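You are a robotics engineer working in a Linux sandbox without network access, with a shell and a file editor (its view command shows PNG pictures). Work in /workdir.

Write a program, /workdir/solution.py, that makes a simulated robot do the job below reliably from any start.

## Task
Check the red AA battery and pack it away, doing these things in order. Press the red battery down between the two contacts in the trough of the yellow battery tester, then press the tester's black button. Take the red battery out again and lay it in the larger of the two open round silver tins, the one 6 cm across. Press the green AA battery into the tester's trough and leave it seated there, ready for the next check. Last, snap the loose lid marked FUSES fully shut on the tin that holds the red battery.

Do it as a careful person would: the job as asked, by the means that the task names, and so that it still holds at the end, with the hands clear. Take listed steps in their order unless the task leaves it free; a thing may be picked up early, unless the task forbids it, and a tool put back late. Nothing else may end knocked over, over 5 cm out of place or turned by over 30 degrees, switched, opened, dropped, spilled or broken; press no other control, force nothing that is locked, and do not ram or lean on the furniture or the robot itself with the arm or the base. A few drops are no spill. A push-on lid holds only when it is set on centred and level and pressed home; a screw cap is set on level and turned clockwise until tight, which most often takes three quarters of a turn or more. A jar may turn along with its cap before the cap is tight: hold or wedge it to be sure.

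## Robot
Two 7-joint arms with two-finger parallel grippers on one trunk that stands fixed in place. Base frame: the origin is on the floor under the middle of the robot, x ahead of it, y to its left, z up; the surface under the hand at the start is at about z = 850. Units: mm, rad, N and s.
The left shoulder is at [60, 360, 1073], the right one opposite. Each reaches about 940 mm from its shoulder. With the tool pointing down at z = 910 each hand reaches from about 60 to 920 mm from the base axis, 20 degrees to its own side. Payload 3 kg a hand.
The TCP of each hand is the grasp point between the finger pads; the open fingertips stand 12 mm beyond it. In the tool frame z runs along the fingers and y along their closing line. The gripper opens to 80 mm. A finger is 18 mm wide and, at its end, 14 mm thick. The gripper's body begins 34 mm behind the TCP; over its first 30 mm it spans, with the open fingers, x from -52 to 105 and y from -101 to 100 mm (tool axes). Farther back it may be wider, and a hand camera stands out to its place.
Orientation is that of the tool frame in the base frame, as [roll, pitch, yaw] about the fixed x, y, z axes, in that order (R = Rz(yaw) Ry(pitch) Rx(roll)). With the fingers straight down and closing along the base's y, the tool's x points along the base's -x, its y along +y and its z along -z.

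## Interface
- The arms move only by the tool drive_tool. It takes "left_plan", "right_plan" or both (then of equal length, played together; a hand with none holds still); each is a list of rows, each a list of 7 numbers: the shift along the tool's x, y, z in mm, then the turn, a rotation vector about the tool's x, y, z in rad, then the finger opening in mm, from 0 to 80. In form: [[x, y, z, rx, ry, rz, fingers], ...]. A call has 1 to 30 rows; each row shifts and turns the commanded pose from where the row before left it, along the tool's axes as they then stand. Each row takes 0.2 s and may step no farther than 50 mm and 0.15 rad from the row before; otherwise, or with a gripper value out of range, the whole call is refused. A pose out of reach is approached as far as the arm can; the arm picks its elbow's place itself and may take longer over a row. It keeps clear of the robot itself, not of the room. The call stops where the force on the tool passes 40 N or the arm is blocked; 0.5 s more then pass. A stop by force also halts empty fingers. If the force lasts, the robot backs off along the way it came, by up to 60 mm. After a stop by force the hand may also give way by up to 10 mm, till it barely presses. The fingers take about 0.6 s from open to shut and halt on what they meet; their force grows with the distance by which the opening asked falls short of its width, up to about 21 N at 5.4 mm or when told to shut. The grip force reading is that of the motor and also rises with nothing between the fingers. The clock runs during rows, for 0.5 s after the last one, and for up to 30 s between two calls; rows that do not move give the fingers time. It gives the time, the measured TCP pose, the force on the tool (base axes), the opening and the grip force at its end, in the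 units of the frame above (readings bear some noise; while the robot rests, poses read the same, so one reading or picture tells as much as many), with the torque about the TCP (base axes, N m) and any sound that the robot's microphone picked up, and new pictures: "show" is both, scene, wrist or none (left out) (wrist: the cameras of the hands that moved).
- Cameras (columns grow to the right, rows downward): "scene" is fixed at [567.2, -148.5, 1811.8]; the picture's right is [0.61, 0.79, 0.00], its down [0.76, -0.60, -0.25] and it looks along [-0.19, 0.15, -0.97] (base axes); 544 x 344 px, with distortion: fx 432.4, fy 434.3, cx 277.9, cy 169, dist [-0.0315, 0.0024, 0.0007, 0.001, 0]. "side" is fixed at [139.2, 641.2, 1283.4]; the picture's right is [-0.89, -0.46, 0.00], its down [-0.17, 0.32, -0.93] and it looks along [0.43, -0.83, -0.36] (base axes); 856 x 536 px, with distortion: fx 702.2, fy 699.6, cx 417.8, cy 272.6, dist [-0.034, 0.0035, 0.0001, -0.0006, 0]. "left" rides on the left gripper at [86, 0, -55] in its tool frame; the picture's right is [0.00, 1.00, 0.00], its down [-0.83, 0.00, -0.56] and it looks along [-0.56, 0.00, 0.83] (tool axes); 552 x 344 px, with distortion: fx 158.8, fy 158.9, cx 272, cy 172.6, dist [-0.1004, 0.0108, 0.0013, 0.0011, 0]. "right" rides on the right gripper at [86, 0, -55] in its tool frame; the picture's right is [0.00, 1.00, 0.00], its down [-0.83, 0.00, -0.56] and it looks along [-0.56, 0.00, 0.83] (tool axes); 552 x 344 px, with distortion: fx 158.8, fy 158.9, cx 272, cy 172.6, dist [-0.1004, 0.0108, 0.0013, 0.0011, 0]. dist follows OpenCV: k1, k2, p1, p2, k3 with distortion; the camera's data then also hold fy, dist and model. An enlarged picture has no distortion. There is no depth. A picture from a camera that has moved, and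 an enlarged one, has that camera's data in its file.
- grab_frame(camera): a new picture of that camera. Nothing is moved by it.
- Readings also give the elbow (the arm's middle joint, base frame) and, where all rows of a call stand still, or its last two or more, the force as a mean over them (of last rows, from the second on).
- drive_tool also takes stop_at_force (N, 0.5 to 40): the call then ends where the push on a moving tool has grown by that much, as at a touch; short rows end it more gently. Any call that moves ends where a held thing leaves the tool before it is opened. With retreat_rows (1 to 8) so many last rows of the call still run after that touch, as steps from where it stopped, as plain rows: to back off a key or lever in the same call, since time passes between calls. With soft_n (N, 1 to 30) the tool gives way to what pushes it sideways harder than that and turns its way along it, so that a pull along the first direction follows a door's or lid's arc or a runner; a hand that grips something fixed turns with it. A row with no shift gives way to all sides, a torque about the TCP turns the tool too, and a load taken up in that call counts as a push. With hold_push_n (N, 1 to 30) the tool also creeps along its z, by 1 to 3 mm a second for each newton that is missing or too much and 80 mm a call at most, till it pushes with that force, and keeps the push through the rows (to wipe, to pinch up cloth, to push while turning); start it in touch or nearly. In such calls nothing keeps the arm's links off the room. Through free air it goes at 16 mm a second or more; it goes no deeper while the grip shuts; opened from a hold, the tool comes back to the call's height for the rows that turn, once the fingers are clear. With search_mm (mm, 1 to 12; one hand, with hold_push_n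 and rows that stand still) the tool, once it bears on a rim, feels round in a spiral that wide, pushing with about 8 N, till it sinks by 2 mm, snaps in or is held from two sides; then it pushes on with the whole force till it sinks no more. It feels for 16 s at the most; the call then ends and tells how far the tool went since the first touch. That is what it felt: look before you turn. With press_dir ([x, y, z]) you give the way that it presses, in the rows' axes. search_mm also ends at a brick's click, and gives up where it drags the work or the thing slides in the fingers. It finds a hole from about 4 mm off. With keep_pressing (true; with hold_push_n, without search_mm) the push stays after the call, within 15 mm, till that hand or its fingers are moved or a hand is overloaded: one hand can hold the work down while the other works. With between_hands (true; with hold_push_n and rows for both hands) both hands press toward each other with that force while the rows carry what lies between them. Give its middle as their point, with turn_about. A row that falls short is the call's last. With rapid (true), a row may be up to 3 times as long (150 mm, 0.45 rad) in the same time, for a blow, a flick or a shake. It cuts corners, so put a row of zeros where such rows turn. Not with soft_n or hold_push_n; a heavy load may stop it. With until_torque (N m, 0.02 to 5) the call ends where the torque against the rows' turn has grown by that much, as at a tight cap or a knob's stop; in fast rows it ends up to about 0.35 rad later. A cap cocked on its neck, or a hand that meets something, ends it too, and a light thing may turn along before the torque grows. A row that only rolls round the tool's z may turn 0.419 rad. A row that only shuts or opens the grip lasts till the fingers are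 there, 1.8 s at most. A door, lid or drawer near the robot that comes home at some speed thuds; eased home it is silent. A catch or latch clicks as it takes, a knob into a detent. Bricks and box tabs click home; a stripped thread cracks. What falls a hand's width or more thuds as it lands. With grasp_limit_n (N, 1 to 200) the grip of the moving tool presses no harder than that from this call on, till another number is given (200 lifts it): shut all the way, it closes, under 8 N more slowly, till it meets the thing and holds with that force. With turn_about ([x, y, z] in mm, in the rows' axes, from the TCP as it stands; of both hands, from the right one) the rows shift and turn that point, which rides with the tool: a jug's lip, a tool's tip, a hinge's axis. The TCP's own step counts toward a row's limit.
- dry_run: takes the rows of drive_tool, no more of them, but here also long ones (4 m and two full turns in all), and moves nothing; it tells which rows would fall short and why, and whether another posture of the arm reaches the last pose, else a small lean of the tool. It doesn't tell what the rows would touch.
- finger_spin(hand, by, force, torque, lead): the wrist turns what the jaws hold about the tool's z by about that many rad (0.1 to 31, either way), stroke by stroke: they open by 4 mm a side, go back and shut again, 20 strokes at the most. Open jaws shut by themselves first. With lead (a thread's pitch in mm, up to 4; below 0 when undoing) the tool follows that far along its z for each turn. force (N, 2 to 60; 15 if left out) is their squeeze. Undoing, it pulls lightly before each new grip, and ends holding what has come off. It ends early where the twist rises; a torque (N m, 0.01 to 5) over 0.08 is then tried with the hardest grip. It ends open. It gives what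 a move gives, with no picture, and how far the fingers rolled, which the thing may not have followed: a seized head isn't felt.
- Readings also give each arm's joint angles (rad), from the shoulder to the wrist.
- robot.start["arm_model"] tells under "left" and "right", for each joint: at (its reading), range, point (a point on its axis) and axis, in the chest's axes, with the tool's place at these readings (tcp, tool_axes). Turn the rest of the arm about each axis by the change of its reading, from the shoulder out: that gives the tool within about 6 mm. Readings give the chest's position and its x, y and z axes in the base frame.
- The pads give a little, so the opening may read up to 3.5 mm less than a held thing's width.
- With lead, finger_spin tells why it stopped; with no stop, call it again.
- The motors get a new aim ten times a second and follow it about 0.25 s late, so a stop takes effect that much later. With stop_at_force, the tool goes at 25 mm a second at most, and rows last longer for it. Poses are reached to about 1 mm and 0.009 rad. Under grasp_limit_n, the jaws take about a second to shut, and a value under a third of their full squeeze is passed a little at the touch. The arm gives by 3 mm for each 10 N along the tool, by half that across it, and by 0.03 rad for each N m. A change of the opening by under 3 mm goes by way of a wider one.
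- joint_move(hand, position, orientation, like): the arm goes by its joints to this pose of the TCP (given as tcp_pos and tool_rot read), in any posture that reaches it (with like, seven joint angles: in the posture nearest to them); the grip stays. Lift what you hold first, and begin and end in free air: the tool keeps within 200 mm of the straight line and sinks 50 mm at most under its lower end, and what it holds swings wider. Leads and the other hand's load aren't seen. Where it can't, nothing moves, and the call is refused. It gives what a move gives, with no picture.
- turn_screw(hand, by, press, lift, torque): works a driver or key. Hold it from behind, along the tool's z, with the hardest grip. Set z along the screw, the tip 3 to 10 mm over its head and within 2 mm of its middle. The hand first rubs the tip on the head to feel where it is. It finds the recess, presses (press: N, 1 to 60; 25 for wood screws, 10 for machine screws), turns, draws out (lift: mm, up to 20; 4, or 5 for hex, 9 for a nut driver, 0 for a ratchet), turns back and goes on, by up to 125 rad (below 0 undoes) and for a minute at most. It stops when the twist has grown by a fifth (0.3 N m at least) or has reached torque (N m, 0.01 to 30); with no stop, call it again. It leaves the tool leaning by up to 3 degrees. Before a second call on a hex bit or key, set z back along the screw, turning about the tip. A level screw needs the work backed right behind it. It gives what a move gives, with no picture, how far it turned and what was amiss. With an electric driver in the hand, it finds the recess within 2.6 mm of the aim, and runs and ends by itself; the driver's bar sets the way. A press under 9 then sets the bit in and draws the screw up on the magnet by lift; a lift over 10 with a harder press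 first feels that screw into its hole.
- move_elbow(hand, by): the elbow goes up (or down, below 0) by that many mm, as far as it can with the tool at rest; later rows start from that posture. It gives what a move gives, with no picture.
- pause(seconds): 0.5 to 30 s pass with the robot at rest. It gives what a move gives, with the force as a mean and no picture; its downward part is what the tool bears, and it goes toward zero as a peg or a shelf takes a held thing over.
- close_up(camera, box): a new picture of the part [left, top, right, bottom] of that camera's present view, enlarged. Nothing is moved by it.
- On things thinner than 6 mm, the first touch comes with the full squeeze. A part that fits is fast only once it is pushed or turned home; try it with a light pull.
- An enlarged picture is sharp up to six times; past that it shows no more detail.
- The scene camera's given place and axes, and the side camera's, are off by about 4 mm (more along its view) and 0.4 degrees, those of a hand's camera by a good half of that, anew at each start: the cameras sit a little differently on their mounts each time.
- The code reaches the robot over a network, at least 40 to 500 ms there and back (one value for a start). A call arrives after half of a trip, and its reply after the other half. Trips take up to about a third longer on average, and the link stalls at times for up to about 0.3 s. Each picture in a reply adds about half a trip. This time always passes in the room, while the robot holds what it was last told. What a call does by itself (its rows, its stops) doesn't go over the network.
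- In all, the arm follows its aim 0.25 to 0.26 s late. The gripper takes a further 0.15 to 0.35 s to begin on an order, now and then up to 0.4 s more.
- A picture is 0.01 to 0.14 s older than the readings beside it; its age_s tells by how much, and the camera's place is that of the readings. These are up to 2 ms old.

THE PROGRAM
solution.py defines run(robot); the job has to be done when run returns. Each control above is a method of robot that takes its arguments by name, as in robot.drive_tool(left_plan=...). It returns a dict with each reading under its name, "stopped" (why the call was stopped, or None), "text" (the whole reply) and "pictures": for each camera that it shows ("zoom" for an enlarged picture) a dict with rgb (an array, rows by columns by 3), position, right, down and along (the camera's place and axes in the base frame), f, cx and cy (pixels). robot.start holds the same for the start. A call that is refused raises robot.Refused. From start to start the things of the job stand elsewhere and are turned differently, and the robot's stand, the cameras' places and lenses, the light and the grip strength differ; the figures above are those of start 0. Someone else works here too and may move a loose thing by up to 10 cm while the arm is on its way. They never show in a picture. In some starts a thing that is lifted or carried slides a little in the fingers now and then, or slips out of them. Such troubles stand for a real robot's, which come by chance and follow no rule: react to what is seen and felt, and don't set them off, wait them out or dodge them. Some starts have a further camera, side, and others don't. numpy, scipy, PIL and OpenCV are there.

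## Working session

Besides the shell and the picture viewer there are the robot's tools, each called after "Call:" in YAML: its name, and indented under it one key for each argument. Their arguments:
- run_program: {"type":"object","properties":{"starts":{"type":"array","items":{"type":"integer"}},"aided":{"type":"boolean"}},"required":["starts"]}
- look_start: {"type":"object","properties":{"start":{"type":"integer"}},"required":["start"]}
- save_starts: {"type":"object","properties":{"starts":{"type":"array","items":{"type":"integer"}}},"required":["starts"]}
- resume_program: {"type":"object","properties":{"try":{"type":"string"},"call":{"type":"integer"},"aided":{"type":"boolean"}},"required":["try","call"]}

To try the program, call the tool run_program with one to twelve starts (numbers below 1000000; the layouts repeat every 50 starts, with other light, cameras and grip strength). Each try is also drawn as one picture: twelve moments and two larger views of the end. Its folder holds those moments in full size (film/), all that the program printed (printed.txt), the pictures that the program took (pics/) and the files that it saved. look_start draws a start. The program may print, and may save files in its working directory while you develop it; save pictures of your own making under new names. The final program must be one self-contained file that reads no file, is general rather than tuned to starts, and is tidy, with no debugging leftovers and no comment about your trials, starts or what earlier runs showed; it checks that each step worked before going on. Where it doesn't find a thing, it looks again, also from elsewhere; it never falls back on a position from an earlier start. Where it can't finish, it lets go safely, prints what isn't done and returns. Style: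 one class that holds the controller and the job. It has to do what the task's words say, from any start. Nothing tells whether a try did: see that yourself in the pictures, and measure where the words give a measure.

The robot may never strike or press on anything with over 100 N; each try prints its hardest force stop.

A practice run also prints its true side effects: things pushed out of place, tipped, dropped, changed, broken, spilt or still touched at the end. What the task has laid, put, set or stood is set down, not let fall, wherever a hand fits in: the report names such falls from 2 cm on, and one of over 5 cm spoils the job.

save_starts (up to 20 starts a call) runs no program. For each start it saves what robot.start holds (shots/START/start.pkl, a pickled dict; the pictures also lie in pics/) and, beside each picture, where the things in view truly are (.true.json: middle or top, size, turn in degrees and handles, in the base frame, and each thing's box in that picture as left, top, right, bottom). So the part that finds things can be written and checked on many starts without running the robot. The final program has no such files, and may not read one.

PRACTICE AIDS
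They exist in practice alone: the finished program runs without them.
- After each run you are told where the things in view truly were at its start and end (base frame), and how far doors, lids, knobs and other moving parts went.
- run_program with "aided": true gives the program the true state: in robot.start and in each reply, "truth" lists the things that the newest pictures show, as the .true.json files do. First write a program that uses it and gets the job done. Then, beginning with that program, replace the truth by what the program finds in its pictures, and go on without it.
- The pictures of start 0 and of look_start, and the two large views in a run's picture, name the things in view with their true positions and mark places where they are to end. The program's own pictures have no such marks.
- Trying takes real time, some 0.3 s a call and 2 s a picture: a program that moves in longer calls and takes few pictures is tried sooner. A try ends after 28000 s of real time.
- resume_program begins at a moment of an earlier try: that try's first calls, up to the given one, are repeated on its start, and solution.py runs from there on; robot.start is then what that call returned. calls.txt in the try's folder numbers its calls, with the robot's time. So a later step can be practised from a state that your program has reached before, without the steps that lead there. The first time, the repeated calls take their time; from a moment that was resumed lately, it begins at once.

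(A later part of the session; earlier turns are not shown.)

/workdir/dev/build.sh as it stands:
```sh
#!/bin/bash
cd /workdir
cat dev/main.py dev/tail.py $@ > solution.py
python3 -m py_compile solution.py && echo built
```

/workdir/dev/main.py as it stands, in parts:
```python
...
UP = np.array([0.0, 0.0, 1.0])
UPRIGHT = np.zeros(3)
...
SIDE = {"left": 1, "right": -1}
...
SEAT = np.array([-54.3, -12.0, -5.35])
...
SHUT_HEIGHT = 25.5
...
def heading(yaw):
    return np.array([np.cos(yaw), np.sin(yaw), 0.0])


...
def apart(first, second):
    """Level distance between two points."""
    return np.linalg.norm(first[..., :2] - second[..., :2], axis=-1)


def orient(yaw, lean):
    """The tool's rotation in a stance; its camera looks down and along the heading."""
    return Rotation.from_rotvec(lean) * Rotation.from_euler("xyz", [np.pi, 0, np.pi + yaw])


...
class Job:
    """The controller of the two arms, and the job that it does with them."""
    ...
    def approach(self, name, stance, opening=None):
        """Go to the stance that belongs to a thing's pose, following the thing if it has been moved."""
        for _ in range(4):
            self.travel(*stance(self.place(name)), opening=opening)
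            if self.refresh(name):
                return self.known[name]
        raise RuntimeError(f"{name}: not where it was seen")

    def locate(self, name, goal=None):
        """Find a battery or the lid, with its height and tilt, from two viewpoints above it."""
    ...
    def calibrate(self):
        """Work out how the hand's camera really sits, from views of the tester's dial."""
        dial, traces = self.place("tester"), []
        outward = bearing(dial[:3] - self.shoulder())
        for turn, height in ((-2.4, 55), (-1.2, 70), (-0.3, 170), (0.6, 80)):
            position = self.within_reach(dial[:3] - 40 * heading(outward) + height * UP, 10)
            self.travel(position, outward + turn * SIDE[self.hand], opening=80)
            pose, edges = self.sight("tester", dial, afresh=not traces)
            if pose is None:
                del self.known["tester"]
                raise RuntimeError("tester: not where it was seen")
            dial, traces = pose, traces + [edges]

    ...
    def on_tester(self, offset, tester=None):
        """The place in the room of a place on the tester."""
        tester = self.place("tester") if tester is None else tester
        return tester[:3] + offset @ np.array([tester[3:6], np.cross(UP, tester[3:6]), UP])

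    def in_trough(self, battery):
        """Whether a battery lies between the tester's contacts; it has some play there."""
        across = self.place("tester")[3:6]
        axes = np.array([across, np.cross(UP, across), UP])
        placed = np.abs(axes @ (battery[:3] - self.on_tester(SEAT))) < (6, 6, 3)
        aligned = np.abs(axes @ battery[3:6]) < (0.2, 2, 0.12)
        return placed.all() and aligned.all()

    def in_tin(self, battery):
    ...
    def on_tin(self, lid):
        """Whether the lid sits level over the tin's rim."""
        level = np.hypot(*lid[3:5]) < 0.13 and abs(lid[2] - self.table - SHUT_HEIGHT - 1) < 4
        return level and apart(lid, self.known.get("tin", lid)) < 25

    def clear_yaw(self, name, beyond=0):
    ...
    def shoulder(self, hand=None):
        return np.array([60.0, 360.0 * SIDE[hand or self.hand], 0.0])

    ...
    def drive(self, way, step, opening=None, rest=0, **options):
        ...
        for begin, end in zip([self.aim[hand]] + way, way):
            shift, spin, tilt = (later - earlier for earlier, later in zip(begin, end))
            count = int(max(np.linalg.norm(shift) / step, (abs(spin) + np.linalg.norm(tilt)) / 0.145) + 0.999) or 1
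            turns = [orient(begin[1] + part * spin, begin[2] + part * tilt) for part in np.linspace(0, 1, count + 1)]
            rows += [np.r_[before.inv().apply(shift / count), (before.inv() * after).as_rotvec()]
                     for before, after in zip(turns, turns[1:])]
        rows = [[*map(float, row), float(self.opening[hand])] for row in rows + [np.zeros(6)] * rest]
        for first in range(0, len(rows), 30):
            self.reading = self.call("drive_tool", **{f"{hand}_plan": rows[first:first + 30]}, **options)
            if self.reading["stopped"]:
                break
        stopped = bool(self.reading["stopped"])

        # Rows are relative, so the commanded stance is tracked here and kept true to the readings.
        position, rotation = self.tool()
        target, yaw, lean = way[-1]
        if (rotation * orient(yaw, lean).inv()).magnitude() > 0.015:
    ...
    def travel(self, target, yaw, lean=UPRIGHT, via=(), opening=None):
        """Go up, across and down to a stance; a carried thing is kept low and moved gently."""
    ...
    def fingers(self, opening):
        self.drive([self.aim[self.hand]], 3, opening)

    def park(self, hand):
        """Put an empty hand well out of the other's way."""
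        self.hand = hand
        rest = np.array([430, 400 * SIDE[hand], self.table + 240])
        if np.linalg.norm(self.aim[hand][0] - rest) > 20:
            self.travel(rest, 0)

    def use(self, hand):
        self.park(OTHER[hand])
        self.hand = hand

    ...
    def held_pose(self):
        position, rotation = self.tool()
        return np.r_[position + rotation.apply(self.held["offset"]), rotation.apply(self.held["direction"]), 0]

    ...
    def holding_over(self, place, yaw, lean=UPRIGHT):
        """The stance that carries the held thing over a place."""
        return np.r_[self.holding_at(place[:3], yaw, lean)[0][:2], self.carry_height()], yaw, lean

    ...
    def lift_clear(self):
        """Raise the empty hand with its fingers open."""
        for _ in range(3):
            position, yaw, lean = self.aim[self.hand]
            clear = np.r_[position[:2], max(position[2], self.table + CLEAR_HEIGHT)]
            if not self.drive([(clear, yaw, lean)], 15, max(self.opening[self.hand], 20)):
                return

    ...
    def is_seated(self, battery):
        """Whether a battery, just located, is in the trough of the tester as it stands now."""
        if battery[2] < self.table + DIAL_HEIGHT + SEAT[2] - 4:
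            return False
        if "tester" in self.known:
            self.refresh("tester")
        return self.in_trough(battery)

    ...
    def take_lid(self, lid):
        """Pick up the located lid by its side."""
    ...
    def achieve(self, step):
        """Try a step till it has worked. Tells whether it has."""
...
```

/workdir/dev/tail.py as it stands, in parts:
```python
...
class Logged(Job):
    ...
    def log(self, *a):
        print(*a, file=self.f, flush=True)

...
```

```bash
cd /workdir; grep -n -B10 -A12 "fingers missed" runs/022_start25/log.txt | cut -c1-200; echo ....; awk '/DROP \(.lid/{p=1} p' runs/022_start25/log.txt | grep -E "sight|stereo|!!!!|push|touch|heard" | cut -c1-200
```

```text
154-117    sight seat>locate green afresh  [559.19  51.45 854.72   0.99   0.12  -0.    -0.01] 0.92 dT [ 0.19  0.45 -2.28] dyaw -0.3 tilt 0
155-118 t155.7 l seat>locate>travel>move>drive rows3 [618.0, 49.1, 949.7] F [0.0, -0.2, 0.0] w 80.0 
156-       err [ 1.38  3.06 -0.5 ] 0.003
157-119    sight seat>locate green   [559.04  50.62 854.72   0.99   0.14   0.1    0.09] 1.0 dT [ 0.04 -0.38 -2.28] dyaw 1.2 tilt 0
158-       stereo green [558.11  51.41 857.67   0.99   0.11  -0.04  -0.06] 0.92 dT [-0.89  0.41  0.67] dyaw -0.7 tilt 0
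159-120 t158.1 l seat>take_battery>travel>move>drive rows7 [560.2, 50.5, 908.3] F [0.5, 0.1, -0.3] w 24.7 
160-       err [ 2.09 -0.91 -1.37] 0.003
161-121    sight seat>take_battery>refresh green   [557.97  50.02 857.67   0.99   0.1   -0.01  -0.98] 0.87 dT [-1.03 -0.98  0.67] dyaw -1.0 tilt 0
162-122 t162.7 l seat>take_battery>touch>drive rows19 [558.8, 49.6, 864.2] F [0.5, -0.7, 0.2] w 24.7 
163-123 t163.9 l seat>take_battery>grasp>fingers>drive rows1 [558.7, 49.7, 864.1] F [-0.3, -0.7, -0.8] w 0.0 
164:!!!! RuntimeError('green: the fingers missed it')
165-124 t165.5 l let_go>open_up>lift_clear>drive rows5 [557.3, 49.2, 924.4] F [0.7, 0.2, 0.3] w 20.2 
166-       err [-1.13 -1.32 -0.8 ] 0.003
167-125 t167.4 l seat>locate>travel>move>drive rows6 [590.0, -3.8, 948.8] F [0.4, -0.7, -0.4] w 79.9 
168-       err [ 0.13 -0.99 -1.4 ] 0.006
169-126    sight seat>locate green afresh  [531.83  97.47 856.2    0.81  -0.59  -0.01  -0.15] 0.93 dT [-1.17  0.47 -0.8 ] dyaw -0.0 tilt 13
170-127 t169.3 l seat>locate>travel>move>drive rows3 [619.8, 45.4, 949.9] F [-0.2, 0.1, 0.1] w 79.9 
171-128    sight seat>locate green   [531.72  97.05 856.2    0.81  -0.59  -0.01  -0.  ] 0.93 dT [-1.28  0.05 -0.8 ] dyaw -0.2 tilt 13
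172-       stereo green [531.8   97.09 857.05   0.81  -0.59   0.    -0.12] 0.93 dT [-1.2   0.09  0.05] dyaw -0.3 tilt 13
173-129 t171.3 l seat>take_battery>travel>move>drive rows5 [528.8, 98.5, 907.9] F [0.3, 0.2, 0.6] w 24.4 
174-       err [-3.    1.41 -1.15] 0.002
175-130    sight seat>take_battery>refresh green   [531.3   96.44 857.05   0.8   -0.6   -0.    -1.07] 0.85 dT [-1.7  -0.56  0.05] dyaw -1.0 tilt 13
176-131 t175.9 l seat>take_battery>touch>drive rows19 [532.5, 95.8, 865.2] F [0.0, -0.1, 0.5] w 24.4 
....
!!!! RuntimeError('lid: slipped out of the fingers')
163    sight shut_tin>locate>choose_hand>place>scan lid afresh left [ 566.47 -181.43  862.15    0.03   -0.01    1.     -0.  ] 0.98 dT [-1.53  1.57  6.15]
165    sight shut_tin>locate lid afresh  [ 566.91 -182.11  863.09    0.03   -0.02    1.     -0.  ] 0.98 dT [-1.09  0.89  7.09]
167    sight shut_tin>locate lid   [ 567.52 -182.3   861.12    0.02    0.02    1.     -0.  ] 0.97 dT [-0.48  0.7   5.12]
       stereo lid [ 567.37 -182.22  861.74    0.02   -0.01    1.      0.12] 0.97 dT [-0.63  0.78  5.74]
169    sight shut_tin>take_lid>refresh lid   [ 567.07 -182.11  860.87    0.01   -0.01    1.      0.12] 0.98 dT [-0.93  0.89  4.87]
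170 t228.2 l shut_tin>take_lid>touch>drive rows21 [567.7, -183.3, 864.8] F [0.3, 0.7, -1.0] w 80.4 
173    sight shut_tin>hook_lid>approach>refresh tin   [ 488.36 -206.22  874.2     0.      0.      1.     -0.03] 0.83 dT [-0.64  0.78 12.2 ]
174    sight shut_tin>hook_lid>check_hold lid   [ 513.5  -237.14  906.3     0.     -0.01    1.     -0.  ] 0.87 dT [-0.5  -0.14  4.3 ]
176    sight shut_tin>hook_lid>check_hold lid   [ 483.65 -199.75  901.83   -0.1     0.14    0.99   -0.  ] 0.91 dT [-1.35  1.25  4.83]
178 t241.1 l shut_tin>hook_lid>touch>drive rows7 [493.1, -212.8, 879.5] F [-0.1, 0.1, 1.0] w 62.7 TOUCH 7
182    sight shut_tin>locate lid afresh  [ 492.3  -212.53  877.78    0.04   -0.03    1.     -0.  ] 0.92 dT [-0.7   0.47  6.78]
184    sight shut_tin>locate lid   [ 492.66 -209.86  874.58   -0.04    0.25    0.97   -0.  ] 0.99 dT [-0.34  3.14  3.58]
       stereo lid [ 492.34 -210.93  873.56   -0.07    0.15    0.99    0.53] 0.72 dT [-0.66  2.07  2.56]
!!!! RuntimeError("lid: it doesn't sit on the tin")
187    sight shut_tin>locate lid afresh  [ 492.17 -212.31  877.95    0.05   -0.03    1.     -0.  ] 0.92 dT [-0.83  0.69  6.95]
189    sight shut_tin>locate lid   [ 492.67 -209.95  874.5    -0.04    0.25    0.97   -0.  ] 0.98 dT [-0.33  3.05  3.5 ]
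       stereo lid [ 492.22 -210.91  873.73   -0.08    0.15    0.99    0.5 ] 0.69 dT [-0.78  2.09  2.73]
191 t257.3 l shut_tin>take_lid>touch>drive rows21 [492.6, -210.8, 876.8] F [0.7, -0.3, 0.3] w 79.4 
!!!! RuntimeError('lid: put down to be taken afresh')
194 t266.8 l let_go>put_back>set_down>touch>drive rows24 [567.5, -182.1, 862.3] F [0.3, 0.3, 0.1] w 62.2 TOUCH 24
199    sight shut_tin>locate lid afresh  [ 567.49 -182.69  862.55    0.04   -0.02    1.     -0.  ] 0.98 dT [-1.51  0.31  6.55]
201    sight shut_tin>locate lid   [ 568.2  -182.79  861.02    0.02    0.01    1.     -0.  ] 0.97 dT [-0.8   0.21  5.02]
       stereo lid [ 568.07 -182.86  860.97    0.02   -0.01    1.      0.18] 0.97 dT [-0.93  0.14  4.97]
203    sight shut_tin>take_lid>refresh lid   [ 567.97 -182.74  860.58    0.01   -0.01    1.      0.18] 0.96 dT [-1.03  0.26  4.58]
204 t280.2 l shut_tin>take_lid>touch>drive rows21 [569.8, -182.4, 864.3] F [-1.0, -0.2, 0.3] w 79.6 
207    sight shut_tin>hook_lid>approach>refresh tin   [ 493.28 -212.04  874.2     0.      0.      1.     -0.04] 0.78 dT [-0.72  0.96 12.2 ]
209    sight shut_tin>hook_lid>approach>refresh tin   [ 492.72 -212.28  874.2     0.      0.      1.     -0.05] 0.9 dT [-1.28  0.72 12.2 ]
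210    sight shut_tin>hook_lid>check_hold lid   [ 530.43 -225.49  908.92    0.01   -0.01    1.     -0.  ] 0.89 dT [-1.57  0.51  4.92]
212    sight shut_tin>hook_lid>check_hold lid   [ 484.74 -212.4   900.04   -0.17    0.05    0.98   -0.  ] 0.92 dT [-1.26  0.6   5.04]
214 t294.9 l shut_tin>hook_lid>touch>drive rows7 [501.0, -213.7, 879.2] F [1.0, 0.6, 0.3] w 62.6 TOUCH 7
218    sight shut_tin>locate lid afresh  [ 498.74 -212.93  877.52    0.     -0.01    1.     -0.  ] 0.88 dT [-1.26  1.07  6.52]
220    sight shut_tin>locate lid   [ 499.38 -210.62  874.76   -0.04    0.26    0.96   -0.  ] 1.0 dT [-0.62  3.38  3.76]
       stereo lid [ 499.14 -211.68  873.94   -0.07    0.15    0.99    0.48] 0.76 dT [-0.86  2.32  2.94]
!!!! RuntimeError("lid: it doesn't sit on the tin")
223    sight shut_tin>locate lid afresh  [ 499.06 -213.07  877.9     0.05   -0.03    1.     -0.  ] 0.84 dT [-0.94  0.93  6.9 ]
225    sight shut_tin>locate lid   [ 499.51 -210.85  874.61   -0.02    0.24    0.97   -0.  ] 0.95 dT [-0.49  3.15  3.61]
       stereo lid [ 499.01 -211.69  874.17   -0.06    0.15    0.99    0.46] 0.74 dT [-0.99  2.31  3.17]
227 t311.2 l shut_tin>take_lid>touch>drive rows21 [498.5, -213.9, 877.0] F [0.4, 0.2, 0.7] w 80.2 
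!!!! RuntimeError('lid: put down to be taken afresh')
230 t320.6 l let_go>put_back>set_down>touch>drive rows23 [570.1, -184.7, 862.3] F [-0.6, -0.1, -0.7] w 62.2 TOUCH 23
235    sight shut_tin>locate lid afresh  [ 569.31 -184.56  862.92    0.04   -0.01    1.     -0.  ] 0.98 dT [-1.69  0.44  6.92]
237    sight shut_tin>locate lid   [ 570.31 -184.53  860.95    0.02    0.01    1.     -0.  ] 0.98 dT [-0.69  0.47  4.95]
       stereo lid [ 570.24 -184.85  860.38    0.02   -0.      1.      0.29] 0.98 dT [-0.76  0.15  4.38]
239    sight shut_tin>take_lid>refresh lid   [ 570.29 -184.82  860.25    0.01   -0.01    1.      0.29] 0.98 dT [-0.71  0.18  4.25]
240 t334.1 l shut_tin>take_lid>touch>drive rows21 [569.9, -185.1, 863.6] F [0.0, 0.0, -0.1] w 79.9 
243    sight shut_tin>hook_lid>approach>refresh tin   [ 497.69 -213.86  874.2     0.      0.      1.     -0.16] 0.8 dT [-0.31  1.14 12.2 ]
245    sight shut_tin>hook_lid>approach>refresh tin   [ 497.38 -214.07  874.2     0.      0.      1.     -0.13] 0.89 dT [-0.62  0.93 12.2 ]
246    sight shut_tin>hook_lid>check_hold lid   [ 535.59 -225.96  907.38    0.01   -0.01    1.     -0.  ] 0.91 dT [-1.41  1.04  4.38]
248    sight shut_tin>hook_lid>check_hold lid   [ 490.74 -209.51  901.66   -0.17    0.05    0.98   -0.  ] 0.87 dT [-1.26  0.49  4.66]
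250 t349.4 l shut_tin>hook_lid>touch>drive rows7 [504.4, -217.7, 878.5] F [0.4, 0.0, -0.1] w 62.3 TOUCH 6
254    sight shut_tin>locate lid afresh  [ 503.19 -216.24  877.17   -0.06   -0.01    1.     -0.  ] 0.9 dT [-1.81  0.76  6.17]
256    sight shut_tin>locate lid   [ 504.69 -214.09  874.72   -0.06    0.26    0.96   -0.  ] 1.0 dT [-0.31  2.91  3.72]
       stereo lid [ 504.3  -215.45  873.7    -0.08    0.12    0.99    0.6 ] 0.73 dT [-0.7   1.55  2.7 ]
!!!! RuntimeError("lid: it doesn't sit on the tin")
259    sight shut_tin>locate lid afresh  [ 504.34 -216.62  877.6     0.04   -0.04    1.     -0.  ] 0.91 dT [-0.66  0.38  6.6 ]
261    sight shut_tin>locate lid   [ 504.86 -214.    874.72   -0.01    0.25    0.97   -0.  ] 0.98 dT [-0.14  3.    3.72]
       stereo lid [ 505.21 -216.63  874.92    0.03   -0.01    1.      0.48] 0.84 dT [0.21 0.37 3.92]
263 t362.8 l shut_tin>touch>drive rows10 [505.7, -216.4, 888.7] F [-0.5, 1.0, 1.1] w 0.0 TOUCH 6 heard: snap
264 t366.4 l shut_tin>push>drive rows15 [506.8, -218.2, 888.1] F [-0.1, 1.6, 22.2] w 0.0 
268    sight confirm_green>locate green afresh  [611.59 116.18 867.39   0.01  -1.     0.03  -0.12] 0.93 dT [ 0.59  0.18 -1.61] dyaw -0.5 tilt 39
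270    sight confirm_green>locate green   [610.41 116.16 867.39   0.01  -1.     0.02  -0.12] 0.95 dT [-0.59  0.16 -1.61] dyaw -0.6 tilt 39
       stereo green [610.56 116.18 867.45   0.01  -1.     0.02  -0.29] 0.55 dT [-0.44  0.18 -1.55] dyaw -0.3 tilt 39
272    sight confirm_green>locate>choose_hand>place>scan green afresh left [610.45 116.71 868.25   0.01  -1.    -0.02  -0.18] 0.92 dT [-0.55  0.71 -0.75] dyaw -0.3 tilt 39
274    sight confirm_green>locate green afresh  [610.73 116.75 867.43   0.01  -1.     0.    -0.39] 0.9 dT [-0.27  0.75 -1.57] dyaw -0.5 tilt 39
276    sight confirm_green>locate green   [610.84 116.84 867.43   0.02  -1.     0.03   0.32] 1.0 dT [-0.16  0.84 -1.57] dyaw 0.1 tilt 39
       stereo green [610.38 116.22 865.81   0.02  -1.     0.04   0.31] 0.87 dT [-0.62  0.22 -3.19] dyaw -0.0 tilt 39
277    sight confirm_green>is_seated>refresh tester   [664.64 131.36 874.8    1.     0.     0.    -0.05] 1.0 dT [-0.31  1.15 12.8 ]
279    sight confirm_green>seat>locate green afresh  [610.84 117.03 867.27   0.01  -1.     0.02  -0.13] 0.93 dT [-0.16  1.03 -1.73] dyaw -0.7 tilt 39
281    sight confirm_green>seat>locate green   [610.53 116.16 867.27   0.01  -1.     0.02  -0.12] 0.95 dT [-0.47  0.16 -1.73] dyaw -0.5 tilt 39
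       stereo green [610.31 116.93 869.13   0.01  -1.    -0.01  -0.2 ] 0.9 dT [-0.69  0.93  0.13] dyaw -0.2 tilt 39
282    sight confirm_green>seat>take_battery>is_seated>refresh tester   [664.58 131.1  874.8    1.     0.     0.    -0.04] 1.0 dT [-0.37  0.87 12.8 ]
284    sight confirm_green>seat>take_battery>refresh green   [610.63 116.97 869.13  -0.    -1.    -0.    -0.58] 0.87 dT [-0.37  0.97  0.13] dyaw -1.1 tilt 39
285 t392.9 l confirm_green>seat>take_battery>touch>drive rows19 [606.0, 116.2, 880.2] F [1.0, 0.0, -0.4] w 22.5 TOUCH 18
!!!! RuntimeError('green: slipped out of the fingers')
292    sight confirm_green>locate>choose_hand>place>scan green afresh left [611.49 121.56 869.59   0.    -1.    -0.01  -0.47] 0.85 dT [0.49 1.56 0.59] dyaw 0.0 tilt 40
294    sight confirm_green>locate green afresh  [611.63 120.99 867.15  -0.01  -1.     0.03  -0.18] 0.93 dT [ 0.63  0.99 -1.85] dyaw -0.8 tilt 40
296    sight confirm_green>locate green   [610.91 120.49 867.15  -0.01  -1.     0.03  -0.11] 0.97 dT [-0.09  0.49 -1.85] dyaw -0.7 tilt 40
       stereo green [610.89 121.   868.44  -0.01  -1.     0.01  -0.13] 0.93 dT [-0.11  1.   -0.56] dyaw -0.3 tilt 40
297    sight confirm_green>is_seated>refresh tester   [665.05 130.94 874.8    1.    -0.     0.    -0.01] 1.0 dT [-0.96 -0.03 12.8 ]
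```

```bash
cd /workdir; cat > dev/reach2.py <<'E'


def run(robot):
    j = Job(robot)
    out = open("reach.txt", "w")
    for hand in ("left", "right"):
        j.use(hand)
        j.travel(np.array([520., 60 * SIDE[hand], 1000]), -0.8 * SIDE[hand], opening=80)
        p0, y0, _ = j.aim[hand]
        for z in (865, 950):
          for r in (560, 680, 785):
            for turn in (-2.4, -1.4, 0, 0.8, 1.5):
                line = []
                for b in (0.85, 0.92, 0.99, 1.06, 1.13):
                    if hand == "right" and (z == 865 or turn in (-1.4, 0.8)):
                        continue
                    t = j.shoulder() + r * heading(-b * SIDE[hand]) + z * UP
                    yaw = (-b + turn) * SIDE[hand]
                    R0 = orient(y0, UPRIGHT); rows = []
                    st = [(p0, y0), (np.r_[t[:2], 950], yaw), (t, yaw)]
                    for (a, ya), (c, yc) in zip(st, st[1:]):
                        n = 4
                        for k in range(n):
                            Ra, Rb = orient(ya + (yc - ya) * k / n, UPRIGHT), orient(ya + (yc - ya) * (k + 1) / n, UPRIGHT)
                            rows.append([*map(float, np.r_[Ra.inv().apply((c - a) / n), (Ra.inv() * Rb).as_rotvec()]), 80.0])
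                    text = robot.dry_run(**{f"{hand}_plan": rows})["text"]
                    print(hand, z, r, turn, b, np.round(t), text.replace("\n", " | ")[:330], file=out, flush=True)
E
cat dev/main.py dev/reach2.py > solution.py
```

```text
(no output)
```

Call:
run_program:
  starts: [21]
  aided: true

```text
start 21: the program ran to its end; ended at 66 s after 199 calls; force stops 0; side effects: none; picture: runs/023_start21/film.png
truly, at the start (base frame, mm): aa battery middle [549.0, 185.0, 857.0], turned 31.0 degrees; cell tester trough top [561.0, 20.0, 862.0], turned -90.0 degrees; cell tester test button middle [615.0, -11.0, 876.0], slid to -0.0 (shut 0.0, open 5.0); fuse tin middle [442.0, -214.0, 862.0], turned -83.0 degrees; aa battery middle [480.0, -60.0, 857.0], turned -90.0 degrees; fuse tin lid middle [540.0, -260.0, 856.0], turned -90.0 degrees; cell tester spring contact middle [561.0, 50.0, 869.0], slid to -0.0 (shut 0.0, open 1.0); cell tester middle [594.0, 20.0, 862.0], turned -90.0 degrees; pick-up magnet middle [690.0, -130.0, 872.0], turned -90.0 degrees; kitchen scale tare button middle [714.0, -55.0, 869.0], slid to -0.0 (shut 0.0, open 2.0); silver disc tin middle [787.0, -478.0, 871.0], turned -90.0 degrees; aa battery middle [687.0, 300.0, 857.0], turned -82.0 degrees; kitchen scale middle [800.0, 0.0, 859.0], turned -90.0 degrees
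truly, at the end (base frame, mm): aa battery middle [549.0, 185.0, 857.0], turned 31.0 degrees; cell tester trough top [561.0, 20.0, 862.0], turned -90.0 degrees; cell tester test button middle [615.0, -11.0, 876.0], slid to -0.0 (shut 0.0, open 5.0); fuse tin middle [442.0, -214.0, 862.0], turned -83.0 degrees; aa battery middle [480.0, -60.0, 857.0], turned -90.0 degrees; cell tester spring contact middle [561.0, 50.0, 869.0], slid to -0.0 (shut 0.0, open 1.0); cell tester middle [594.0, 20.0, 862.0], turned -90.0 degrees; pick-up magnet middle [690.0, -130.0, 872.0], turned -90.0 degrees; kitchen scale tare button middle [714.0, -55.0, 869.0], slid to -0.0 (shut 0.0, open 2.0); fuse tin lid middle [540.0, -260.0, 856.0], turned -90.0 degrees; kitchen scale middle [800.0, 0.0, 859.0], turned -90.0 degrees; aa battery middle [687.0, 300.0, 857.0], turned -82.0 degrees; paint brush middle [530.0, 700.0, 788.0], turned -86.0 degrees; eraser middle [935.0, -55.0, 856.0], turned -82.0 degrees; blue binder clip jaw middle [933.0, -160.0, 856.0], turned to -0.0 degrees (shut 0.0, open 38.0); blue binder clip middle [933.0, -160.0, 854.0], turned -150.0 degrees
truly, parts that move: cell tester test button slides from 0 (shut) to 5 (open) mm: -0 at the start, -0 to -0 on the way, -0 at the end; cell tester spring contact slides from 0 (shut) to 1 (open) mm: -0 at the start, -0 to -0 on the way, -0 at the end; kitchen scale tare button slides from 0 (shut) to 2 (open) mm: -0 at the start, -0 to -0 on the way, -0 at the end; blue binder clip jaw turns from 0 (shut) to 38 (open) degrees: -0 at the start, -0 to -0 on the way, -0 at the end
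```

```bash
cd /workdir; head -5 runs/023_start21/reach.txt | cut -c1-420; python3 - <<'E'
import re,collections
T=collections.OrderedDict()
for l in open('/workdir/runs/023_start21/reach.txt'):
    w=l.split(); T.setdefault(tuple(w[:4]),[]).append('X' if 'short' in l and 'no row' not in l.lower() else '.')
for k,v in T.items(): print(*k,''.join(v))
E
grep short runs/023_start21/reach.txt | sed -n '1p;10p;30p' | cut -c1-420
```

```text
left 865 560 -2.4 0.85 [430. -61. 865.] every row is in reach
left 865 560 -2.4 0.92 [399. -86. 865.] every row is in reach
left 865 560 -2.4 0.99 [ 367. -108.  865.] every row is in reach
left 865 560 -2.4 1.06 [ 334. -129.  865.] every row is in reach
left 865 560 -2.4 1.13 [ 299. -146.  865.] every row is in reach
left 865 560 -2.4 .....
left 865 560 -1.4 .....
left 865 560 0 .....
left 865 560 0.8 .....
left 865 560 1.5 .....
left 865 680 -2.4 .....
left 865 680 -1.4 .....
left 865 680 0 .....
left 865 680 0.8 .....
left 865 680 1.5 .....
left 865 785 -2.4 ..XXX
left 865 785 -1.4 ..XXX
left 865 785 0 ..XXX
left 865 785 0.8 ..XXX
left 865 785 1.5 ..XXX
left 950 560 -2.4 .....
left 950 560 -1.4 .....
left 950 560 0 .....
left 950 560 0.8 .....
left 950 560 1.5 .....
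left 950 680 -2.4 .....
left 950 680 -1.4 .....
left 950 680 0 .....
left 950 680 0.8 .....
left 950 680 1.5 .....
left 950 785 -2.4 ..XXX
left 950 785 -1.4 ..XXX
left 950 785 0 ..XXX
left 950 785 0.8 ..XXX
left 950 785 1.5 ..XXX
right 950 560 -2.4 .....
right 950 560 0 .....
right 950 560 1.5 .....
right 950 680 -2.4 .....
right 950 680 0 .....
right 950 680 1.5 .....
right 950 785 -2.4 ..XXX
right 950 785 0 ..XXX
right 950 785 1.5 ..XXX
left 865 785 -2.4 0.99 [ 491. -296.  865.] left hand would fall short: row 4 (row 4: the arm would meet the other arm; short by 4.0 mm and 0.017 rad; another posture of the arm reaches the last pose)
left 865 785 0.8 0.99 [ 491. -296.  865.] left hand would fall short: row 4 (row 4: the arm would meet the other arm; short by 5.0 mm and 0.0 rad; another posture of the arm reaches the last pose)
left 950 785 1.5 1.13 [ 395. -350.  950.] left hand would fall short: row 4, 5, 6, 7, 8 (row 4: the arm would meet the other arm; short by 106.0 mm and 0.279 rad; no clear posture reaches the last pose from here; it does with the tool turned by [-0.105, -0.244, 0.0] rad about the base axes)
```

```bash
cd /workdir; ls start0/pics shots | head -50; python3 - <<'E'
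import sys,glob,cv2,numpy as np
ims=[cv2.imread(f) for f in ['start0/pics/000_scene.png']+[glob.glob(f'shots/{s}/pics/*scene.png')[0] for s in (3,8,21) if glob.glob(f'shots/{s}/pics/*scene.png')]]
ims=[cv2.resize(i,(680,430)) for i in ims]
while len(ims)<4: ims.append(ims[0]*0)
cv2.imwrite('dev/m1.png',np.vstack([np.hstack(ims[:2]),np.hstack(ims[2:])]))
E
```

```text
shots:
0
1
10
11
12
13
14
15
16
17
18
19
2
20
21
22
23
24
25
26
27
28
29
3
4
5
6
7
8
9

start0/pics:
000_left.json
000_left.png
000_right.json
000_right.png
000_scene.json
000_scene.png
000_side.json
000_side.png
```

View /workdir/dev/m1.png

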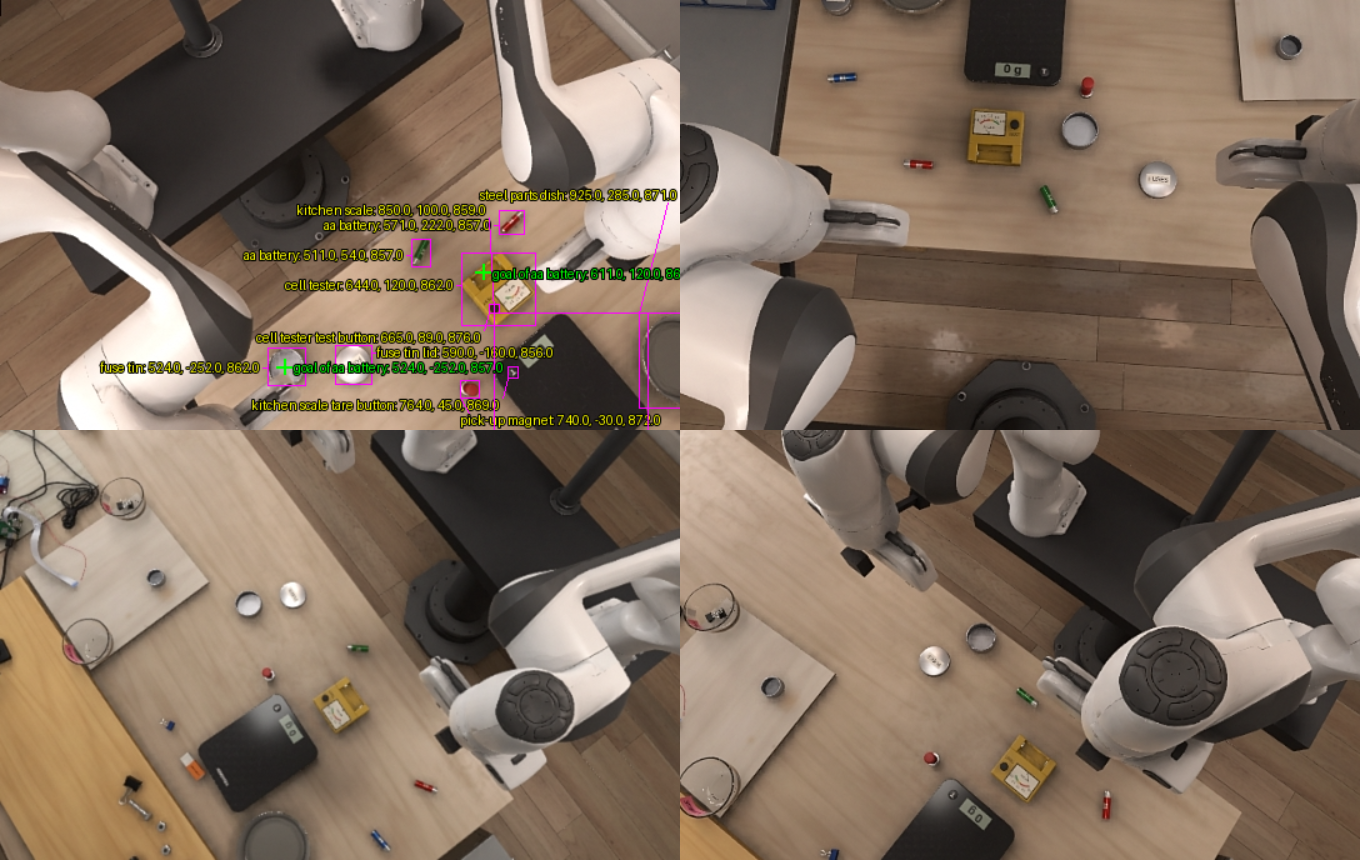

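View /workdir/start0/pics/000_side.png

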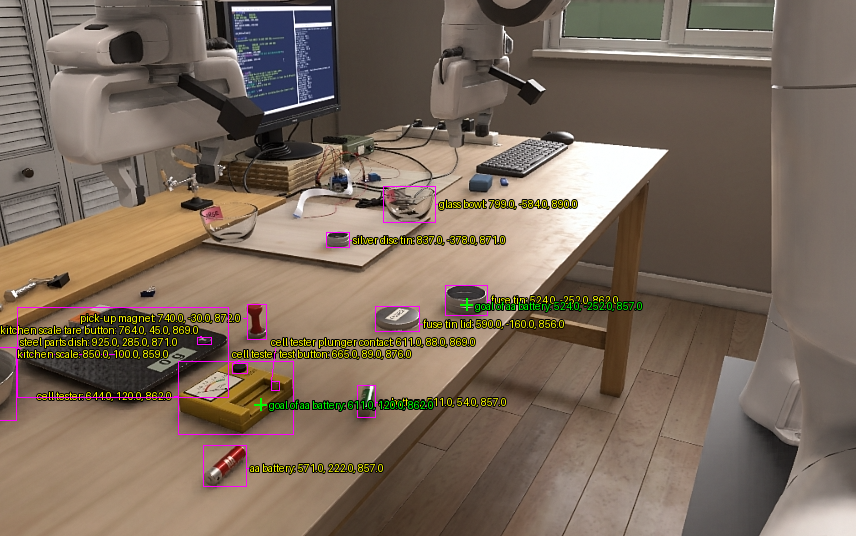

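```bash
cd /workdir; python3 - <<'E'
s=open('dev/main.py').read()
def rep(old,new):
    global s
    assert s.count(old)==1,old
    s=s.replace(old,new)
rep('''np.array([430, 400 * SIDE[hand], self.table + 240])''','''np.array([390, 560 * SIDE[hand], self.table + 240])''')
rep('''((-2.4, 55), (-1.2, 70), (-0.3, 170), (0.6, 80))''','''((0.6, 170), (-0.3, 80), (-1.2, 70), (-2.4, 55))''')
rep('''        placed = np.abs(axes @ (battery[:3] - self.on_tester(SEAT))) < (6, 6, 3)
        aligned = np.abs(axes @ battery[3:6]) < (0.2, 2, 0.12)
        return placed.all() and aligned.all()
''','''        offset = axes @ (battery[:3] - self.on_tester(SEAT))
        aligned = np.abs(axes @ battery[3:6]) < (0.2, 2, 0.12)
        return np.abs(offset[:2]).max() < 6 and offset[2] < 3.5 and aligned.all()
''')
rep('''DIAL_HEIGHT + SEAT[2] - 4:''','''DIAL_HEIGHT + SEAT[2] - 7:''')
rep('''        """Whether the lid sits level over the tin's rim."""
        level = np.hypot(*lid[3:5]) < 0.13 and abs(lid[2] - self.table - SHUT_HEIGHT - 1) < 4
        return level and apart(lid, self.known.get("tin", lid)) < 25
''','''        """Whether the lid lies over the tin's rim well enough to be pressed."""
        level = np.hypot(*lid[3:5]) < 0.22 and abs(lid[2] - self.table - SHUT_HEIGHT) < 5
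        return level and apart(lid, self.known.get("tin", lid)) < 18
''')
open('dev/main.py','w').write(s)
E
cat > dev/liddrop.py <<'E'


class Faulty(Logged):
    def __init__(self, robot):
        super().__init__(robot)
        self.rng = np.random.default_rng(int(robot.start["pictures"]["scene"]["rgb"].sum()))

    def once(self):
        self.take_lid(self.locate("lid", "tin"))
        tin = self.approach("tin", lambda tin: self.holding_over(tin[:3] + 45 * heading(self.aim[self.hand][1]), self.aim[self.hand][1]))
        r, a = self.rng.uniform(8, 45), self.rng.uniform(0, 2 * np.pi)
        self.travel(*self.holding_over(tin[:3] + r * heading(a), self.aim[self.hand][1]))
        self.log("#### DROP", r)
        self.known["lid"] = self.held_pose()
        held, self.held = self.held, None
        self.fingers(held["width"] + 8)
        self.lift_clear()
        self.known.pop("lid")

    def run(self):
        self.achieve(self.survey)
        for k in range(7):
            if not self.achieve(self.once):
                break


ATTEMPTS = 3


def run(robot):
    job = Faulty(robot)
    try:
        job.run()
    finally:
        import pickle
        pickle.dump(job.data, open("data.pkl", "wb"))
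E
dev/build.sh dev/liddrop.py
```

```text
built
```

Call:
run_program:
  starts: [24,26,21,12]
  aided: true

```text
start 24: the program ran to its end; ended at 427 s after 320 calls; force stops 0; side effects: none; picture: runs/024_start24/film.png
truly, at the start (base frame, mm): aa battery middle [555.0, 262.0, 857.0], turned -97.0 degrees; cell tester trough top [561.0, 70.0, 862.0], turned -90.0 degrees; cell tester test button middle [615.0, 39.0, 876.0], slid to -0.0 (shut 0.0, open 5.0); fuse tin middle [654.0, -259.0, 862.0], turned -1.0 degrees; aa battery middle [509.0, 6.0, 857.0], turned -113.0 degrees; cell tester plunger contact middle [561.0, 38.0, 869.0], slid to 0.0 (shut 0.0, open 7.0); cell tester middle [594.0, 70.0, 862.0], turned -90.0 degrees; fuse tin lid middle [540.0, -210.0, 856.0], turned -90.0 degrees; kitchen scale tare button middle [714.0, -5.0, 869.0], slid to -0.0 (shut 0.0, open 2.0); pick-up magnet middle [690.0, -80.0, 872.0], turned -90.0 degrees; silver disc tin middle [787.0, -428.0, 871.0], turned -90.0 degrees; aa battery middle [687.0, 350.0, 857.0], turned -82.0 degrees; kitchen scale middle [800.0, 50.0, 859.0], turned -90.0 degrees
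truly, at the end (base frame, mm): aa battery middle [555.0, 262.0, 857.0], turned -97.0 degrees; cell tester trough top [561.0, 70.0, 862.0], turned -90.0 degrees; cell tester test button middle [615.0, 39.0, 876.0], slid to -0.0 (shut 0.0, open 5.0); fuse tin middle [653.0, -260.0, 862.0], turned -1.0 degrees; aa battery middle [509.0, 6.0, 857.0], turned -113.0 degrees; fuse tin lid middle [653.0, -233.0, 872.0], turned 173.0 degrees; pick-up magnet middle [690.0, -80.0, 872.0], turned -90.0 degrees; kitchen scale tare button middle [714.0, -5.0, 869.0], slid to -0.0 (shut 0.0, open 2.0); cell tester plunger contact middle [561.0, 38.0, 869.0], slid to 0.0 (shut 0.0, open 7.0); cell tester middle [594.0, 70.0, 862.0], turned -90.0 degrees; kitchen scale middle [800.0, 50.0, 859.0], turned -90.0 degrees; silver disc tin middle [787.0, -428.0, 871.0], turned -90.0 degrees; blue binder clip jaw middle [933.0, -110.0, 856.0], turned to -0.0 degrees (shut 0.0, open 38.0); eraser middle [935.0, -5.0, 856.0], turned -82.0 degrees; paint brush middle [530.0, 750.0, 788.0], turned -86.0 degrees; glass bowl middle [981.0, -360.0, 890.0], turned -90.0 degrees
truly, parts that move: cell tester test button slides from 0 (shut) to 5 (open) mm: -0 at the start, -0 to -0 on the way, -0 at the end; cell tester plunger contact slides from 0 (shut) to 7 (open) mm: 0 at the start, 0 to 0 on the way, 0 at the end; kitchen scale tare button slides from 0 (shut) to 2 (open) mm: -0 at the start, -0 to -0 on the way, -0 at the end; cell tester spring contact slides from 0 (shut) to 1 (open) mm: -0 at the start, -0 to -0 on the way, -0 at the end; small binder clip jaw turns from 0 (shut) to 38 (open) degrees: -0 at the start, -0 to -0 on the way, -0 at the end; blue binder clip jaw turns from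 0 (shut) to 38 (open) degrees: -0 at the start, -0 to -0 on the way, -0 at the end; bend of the ribbon cable turns from -80 (shut) to 80 (open) degrees: 0 at the start, 0 to 0 on the way, 0 at the end; blue binder clip lever turns from 0 (shut) to 160 (open) degrees: -0 at the start, -0 to -0 on the way, -0 at the end
Setback: lid: put down to be taken afresh
Setback: lid: not seen clearly
Setback: lid: not seen clearly
Setback: lid: not seen clearly

start 26: the program ran to its end; ended at 283 s after 230 calls; force stops 0; side effects: none; picture: runs/024_start26/film.png
truly, at the start (base frame, mm): aa battery middle [595.0, 236.0, 857.0], turned -124.0 degrees; cell tester trough top [611.0, 20.0, 862.0], turned -90.0 degrees; cell tester test button middle [665.0, -11.0, 876.0], slid to -0.0 (shut 0.0, open 5.0); fuse tin middle [690.0, -246.0, 862.0], turned -85.0 degrees; aa battery middle [537.0, -75.0, 857.0], turned -172.0 degrees; cell tester spring contact middle [611.0, 50.0, 869.0], slid to -0.0 (shut 0.0, open 1.0); fuse tin lid middle [590.0, -260.0, 856.0], turned -90.0 degrees; cell tester middle [644.0, 20.0, 862.0], turned -90.0 degrees; cell tester plunger contact middle [611.0, -12.0, 869.0], slid to 0.0 (shut 0.0, open 7.0); aa battery middle [737.0, 300.0, 857.0], turned -82.0 degrees; kitchen scale tare button middle [764.0, -55.0, 869.0], slid to -0.0 (shut 0.0, open 2.0); pick-up magnet middle [740.0, -130.0, 872.0], turned -90.0 degrees; kitchen scale middle [850.0, 0.0, 859.0], turned -90.0 degrees; silver disc tin middle [837.0, -478.0, 871.0], turned -90.0 degrees; steel parts dish middle [925.0, 185.0, 871.0], turned -90.0 degrees; screw tin lid middle [880.0, 325.0, 867.0], turned -90.0 degrees
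truly, at the end (base frame, mm): aa battery middle [595.0, 236.0, 857.0], turned -124.0 degrees; cell tester trough top [611.0, 20.0, 862.0], turned -90.0 degrees; cell tester test button middle [665.0, -11.0, 876.0], slid to -0.0 (shut 0.0, open 5.0); fuse tin middle [690.0, -246.0, 862.0], turned -85.0 degrees; aa battery middle [537.0, -75.0, 857.0], turned -172.0 degrees; fuse tin lid middle [668.0, -211.0, 869.0], turned -94.0 degrees; pick-up magnet middle [740.0, -130.0, 872.0], turned -90.0 degrees; cell tester plunger contact middle [611.0, -12.0, 869.0], slid to 0.0 (shut 0.0, open 7.0); kitchen scale tare button middle [764.0, -55.0, 869.0], slid to -0.0 (shut 0.0, open 2.0); cell tester middle [644.0, 20.0, 862.0], turned -90.0 degrees; cell tester spring contact middle [611.0, 49.0, 869.0], slid to -0.0 (shut 0.0, open 1.0); kitchen scale middle [850.0, 0.0, 859.0], turned -90.0 degrees; blue binder clip jaw middle [983.0, -160.0, 856.0], turned to -0.0 degrees (shut 0.0, open 38.0); blue binder clip middle [983.0, -160.0, 854.0], turned -150.0 degrees; eraser middle [985.0, -55.0, 856.0], turned -82.0 degrees; paint brush middle [580.0, 700.0, 788.0], turned -86.0 degrees
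truly, parts that move: cell tester test button slides from 0 (shut) to 5 (open) mm: -0 at the start, -0 to -0 on the way, -0 at the end; cell tester spring contact slides from 0 (shut) to 1 (open) mm: -0 at the start, -0 to -0 on the way, -0 at the end; cell tester plunger contact slides from 0 (shut) to 7 (open) mm: 0 at the start, 0 to 0 on the way, 0 at the end; kitchen scale tare button slides from 0 (shut) to 2 (open) mm: -0 at the start, -0 to -0 on the way, -0 at the end; blue binder clip jaw turns from 0 (shut) to 38 (open) degrees: -0 at the start, -0 to -0 on the way, -0 at the end; blue binder clip lever turns from 0 (shut) to 160 (open) degrees: -0 at the start, -0 to -0 on the way, -0 at the end; blue binder clip lever turns from 0 (shut) to 160 (open) degrees: -0 at the start, -0 to -0 on the way, -0 at the end; blue binder clip lever turns from 0 (shut) to 160 (open) degrees: -0 at the start, -0 to -0 on the way, -0 at the end
Setback: lid: not seen clearly
Setback: lid: not seen clearly
Setback: lid: not seen clearly

start 21: the program ran to its end; ended at 393 s after 287 calls; force stops 0; side effects: fuse tin/cap on the floor; picture: runs/024_start21/film.png
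truly, at the start (base frame, mm): aa battery middle [549.0, 185.0, 857.0], turned 31.0 degrees; cell tester trough top [561.0, 20.0, 862.0], turned -90.0 degrees; cell tester test button middle [615.0, -11.0, 876.0], slid to -0.0 (shut 0.0, open 5.0); fuse tin middle [442.0, -214.0, 862.0], turned -83.0 degrees; aa battery middle [480.0, -60.0, 857.0], turned -90.0 degrees; fuse tin lid middle [540.0, -260.0, 856.0], turned -90.0 degrees; cell tester spring contact middle [561.0, 50.0, 869.0], slid to -0.0 (shut 0.0, open 1.0); cell tester middle [594.0, 20.0, 862.0], turned -90.0 degrees; pick-up magnet middle [690.0, -130.0, 872.0], turned -90.0 degrees; kitchen scale tare button middle [714.0, -55.0, 869.0], slid to -0.0 (shut 0.0, open 2.0); silver disc tin middle [787.0, -478.0, 871.0], turned -90.0 degrees; aa battery middle [687.0, 300.0, 857.0], turned -82.0 degrees; kitchen scale middle [800.0, 0.0, 859.0], turned -90.0 degrees
truly, at the end (base frame, mm): aa battery middle [549.0, 185.0, 857.0], turned 31.0 degrees; cell tester trough top [561.0, 20.0, 862.0], turned -90.0 degrees; cell tester test button middle [615.0, -11.0, 876.0], slid to -0.0 (shut 0.0, open 5.0); fuse tin middle [444.0, -214.0, 862.0], turned -82.0 degrees; aa battery middle [480.0, -60.0, 857.0], turned -90.0 degrees; aa battery middle [687.0, 300.0, 857.0], turned -82.0 degrees; screw tin lid middle [830.0, 325.0, 867.0], turned -90.0 degrees; screw tin middle [830.0, 325.0, 861.0], turned -90.0 degrees; steel parts dish middle [875.0, 185.0, 871.0], turned -90.0 degrees; cell tester spring contact middle [561.0, 50.0, 869.0], slid to -0.0 (shut 0.0, open 1.0); cell tester middle [594.0, 20.0, 862.0], turned -90.0 degrees; kitchen scale middle [800.0, 0.0, 859.0], turned -90.0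 degrees; cell tester plunger contact middle [561.0, -12.0, 869.0], slid to 0.0 (shut 0.0, open 7.0); kitchen scale tare button middle [714.0, -55.0, 869.0], slid to -0.0 (shut 0.0, open 2.0); wing nut middle [1035.0, 120.0, 880.0], turned -105.0 degrees; small bolt middle [885.0, 551.0, 952.0], turned -90.0 degrees
truly, parts that move: cell tester test button slides from 0 (shut) to 5 (open) mm: -0 at the start, -0 to -0 on the way, -0 at the end; cell tester spring contact slides from 0 (shut) to 1 (open) mm: -0 at the start, -0 to -0 on the way, -0 at the end; kitchen scale tare button slides from 0 (shut) to 2 (open) mm: -0 at the start, -0 to -0 on the way, -0 at the end; cell tester plunger contact slides from 0 (shut) to 7 (open) mm: 0 at the start, 0 to 0 on the way, 0 at the end; blue binder clip jaw turns from 0 (shut) to 38 (open) degrees: -0 at the start, -0 to -0 on the way, -0 at the end
Setback: lid: put down to be taken afresh
Setback: lid: not found
Setback: lid: not found
Setback: lid: not found

start 12: the program ran to its end; ended at 389 s after 347 calls; force stops 0; side effects: none; picture: runs/024_start12/film.png
truly, at the start (base frame, mm): aa battery middle [630.0, 179.0, 857.0], turned -16.0 degrees; cell tester trough top [661.0, 70.0, 862.0], turned -90.0 degrees; cell tester test button middle [715.0, 39.0, 876.0], slid to -0.0 (shut 0.0, open 5.0); fuse tin middle [576.0, -116.0, 862.0], turned -138.0 degrees; aa battery middle [570.0, -24.0, 857.0], turned 29.0 degrees; cell tester spring contact middle [661.0, 100.0, 869.0], slid to -0.0 (shut 0.0, open 1.0); cell tester plunger contact middle [661.0, 38.0, 869.0], slid to 0.0 (shut 0.0, open 7.0); cell tester middle [694.0, 70.0, 862.0], turned -90.0 degrees; fuse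 tin lid middle [640.0, -210.0, 856.0], turned -90.0 degrees; pick-up magnet middle [790.0, -80.0, 872.0], turned -90.0 degrees; kitchen scale tare button middle [814.0, -5.0, 869.0], slid to -0.0 (shut 0.0, open 2.0)
truly, at the end (base frame, mm): aa battery middle [630.0, 179.0, 857.0], turned -16.0 degrees; cell tester trough top [661.0, 70.0, 862.0], turned -90.0 degrees; cell tester test button middle [715.0, 39.0, 876.0], slid to -0.0 (shut 0.0, open 5.0); fuse tin middle [576.0, -117.0, 862.0], turned -138.0 degrees; aa battery middle [570.0, -24.0, 857.0], turned 29.0 degrees; fuse tin lid middle [600.0, -106.0, 872.0], turned -87.0 degrees; pick-up magnet middle [790.0, -80.0, 872.0], turned -90.0 degrees; kitchen scale tare button middle [814.0, -5.0, 869.0], slid to -0.0 (shut 0.0, open 2.0); cell tester plunger contact middle [661.0, 38.0, 869.0], slid to 0.0 (shut 0.0, open 7.0); silver disc tin middle [887.0, -428.0, 871.0], turned -90.0 degrees; cell tester middle [694.0, 70.0, 862.0], turned -90.0 degrees; cell tester spring contact middle [661.0, 100.0, 869.0], slid to -0.0 (shut 0.0, open 1.0); kitchen scale middle [900.0, 50.0, 859.0], turned -90.0 degrees; paint brush middle [630.0, 750.0, 788.0], turned -86.0 degrees; plywood base board middle [968.0, -495.0, 856.0], turned -85.0 degrees; glass bowl middle [1081.0, -360.0, 890.0], turned -90.0 degrees
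truly, parts that move: cell tester test button slides from 0 (shut) to 5 (open) mm: -0 at the start, -0 to -0 on the way, -0 at the end; cell tester spring contact slides from 0 (shut) to 1 (open) mm: -0 at the start, -0 to -0 on the way, -0 at the end; cell tester plunger contact slides from 0 (shut) to 7 (open) mm: 0 at the start, 0 to 0 on the way, 0 at the end; kitchen scale tare button slides from 0 (shut) to 2 (open) mm: -0 at the start, -0 to -0 on the way, -0 at the end; blue binder clip jaw turns from 0 (shut) to 38 (open) degrees: -0 at the start, -0 to -0 on the way, -0 at the end
Setback: lid: not seen clearly
Setback: lid: put down to be taken afresh
While letting go: there is no place for the lid
Setback: lid: not found
```

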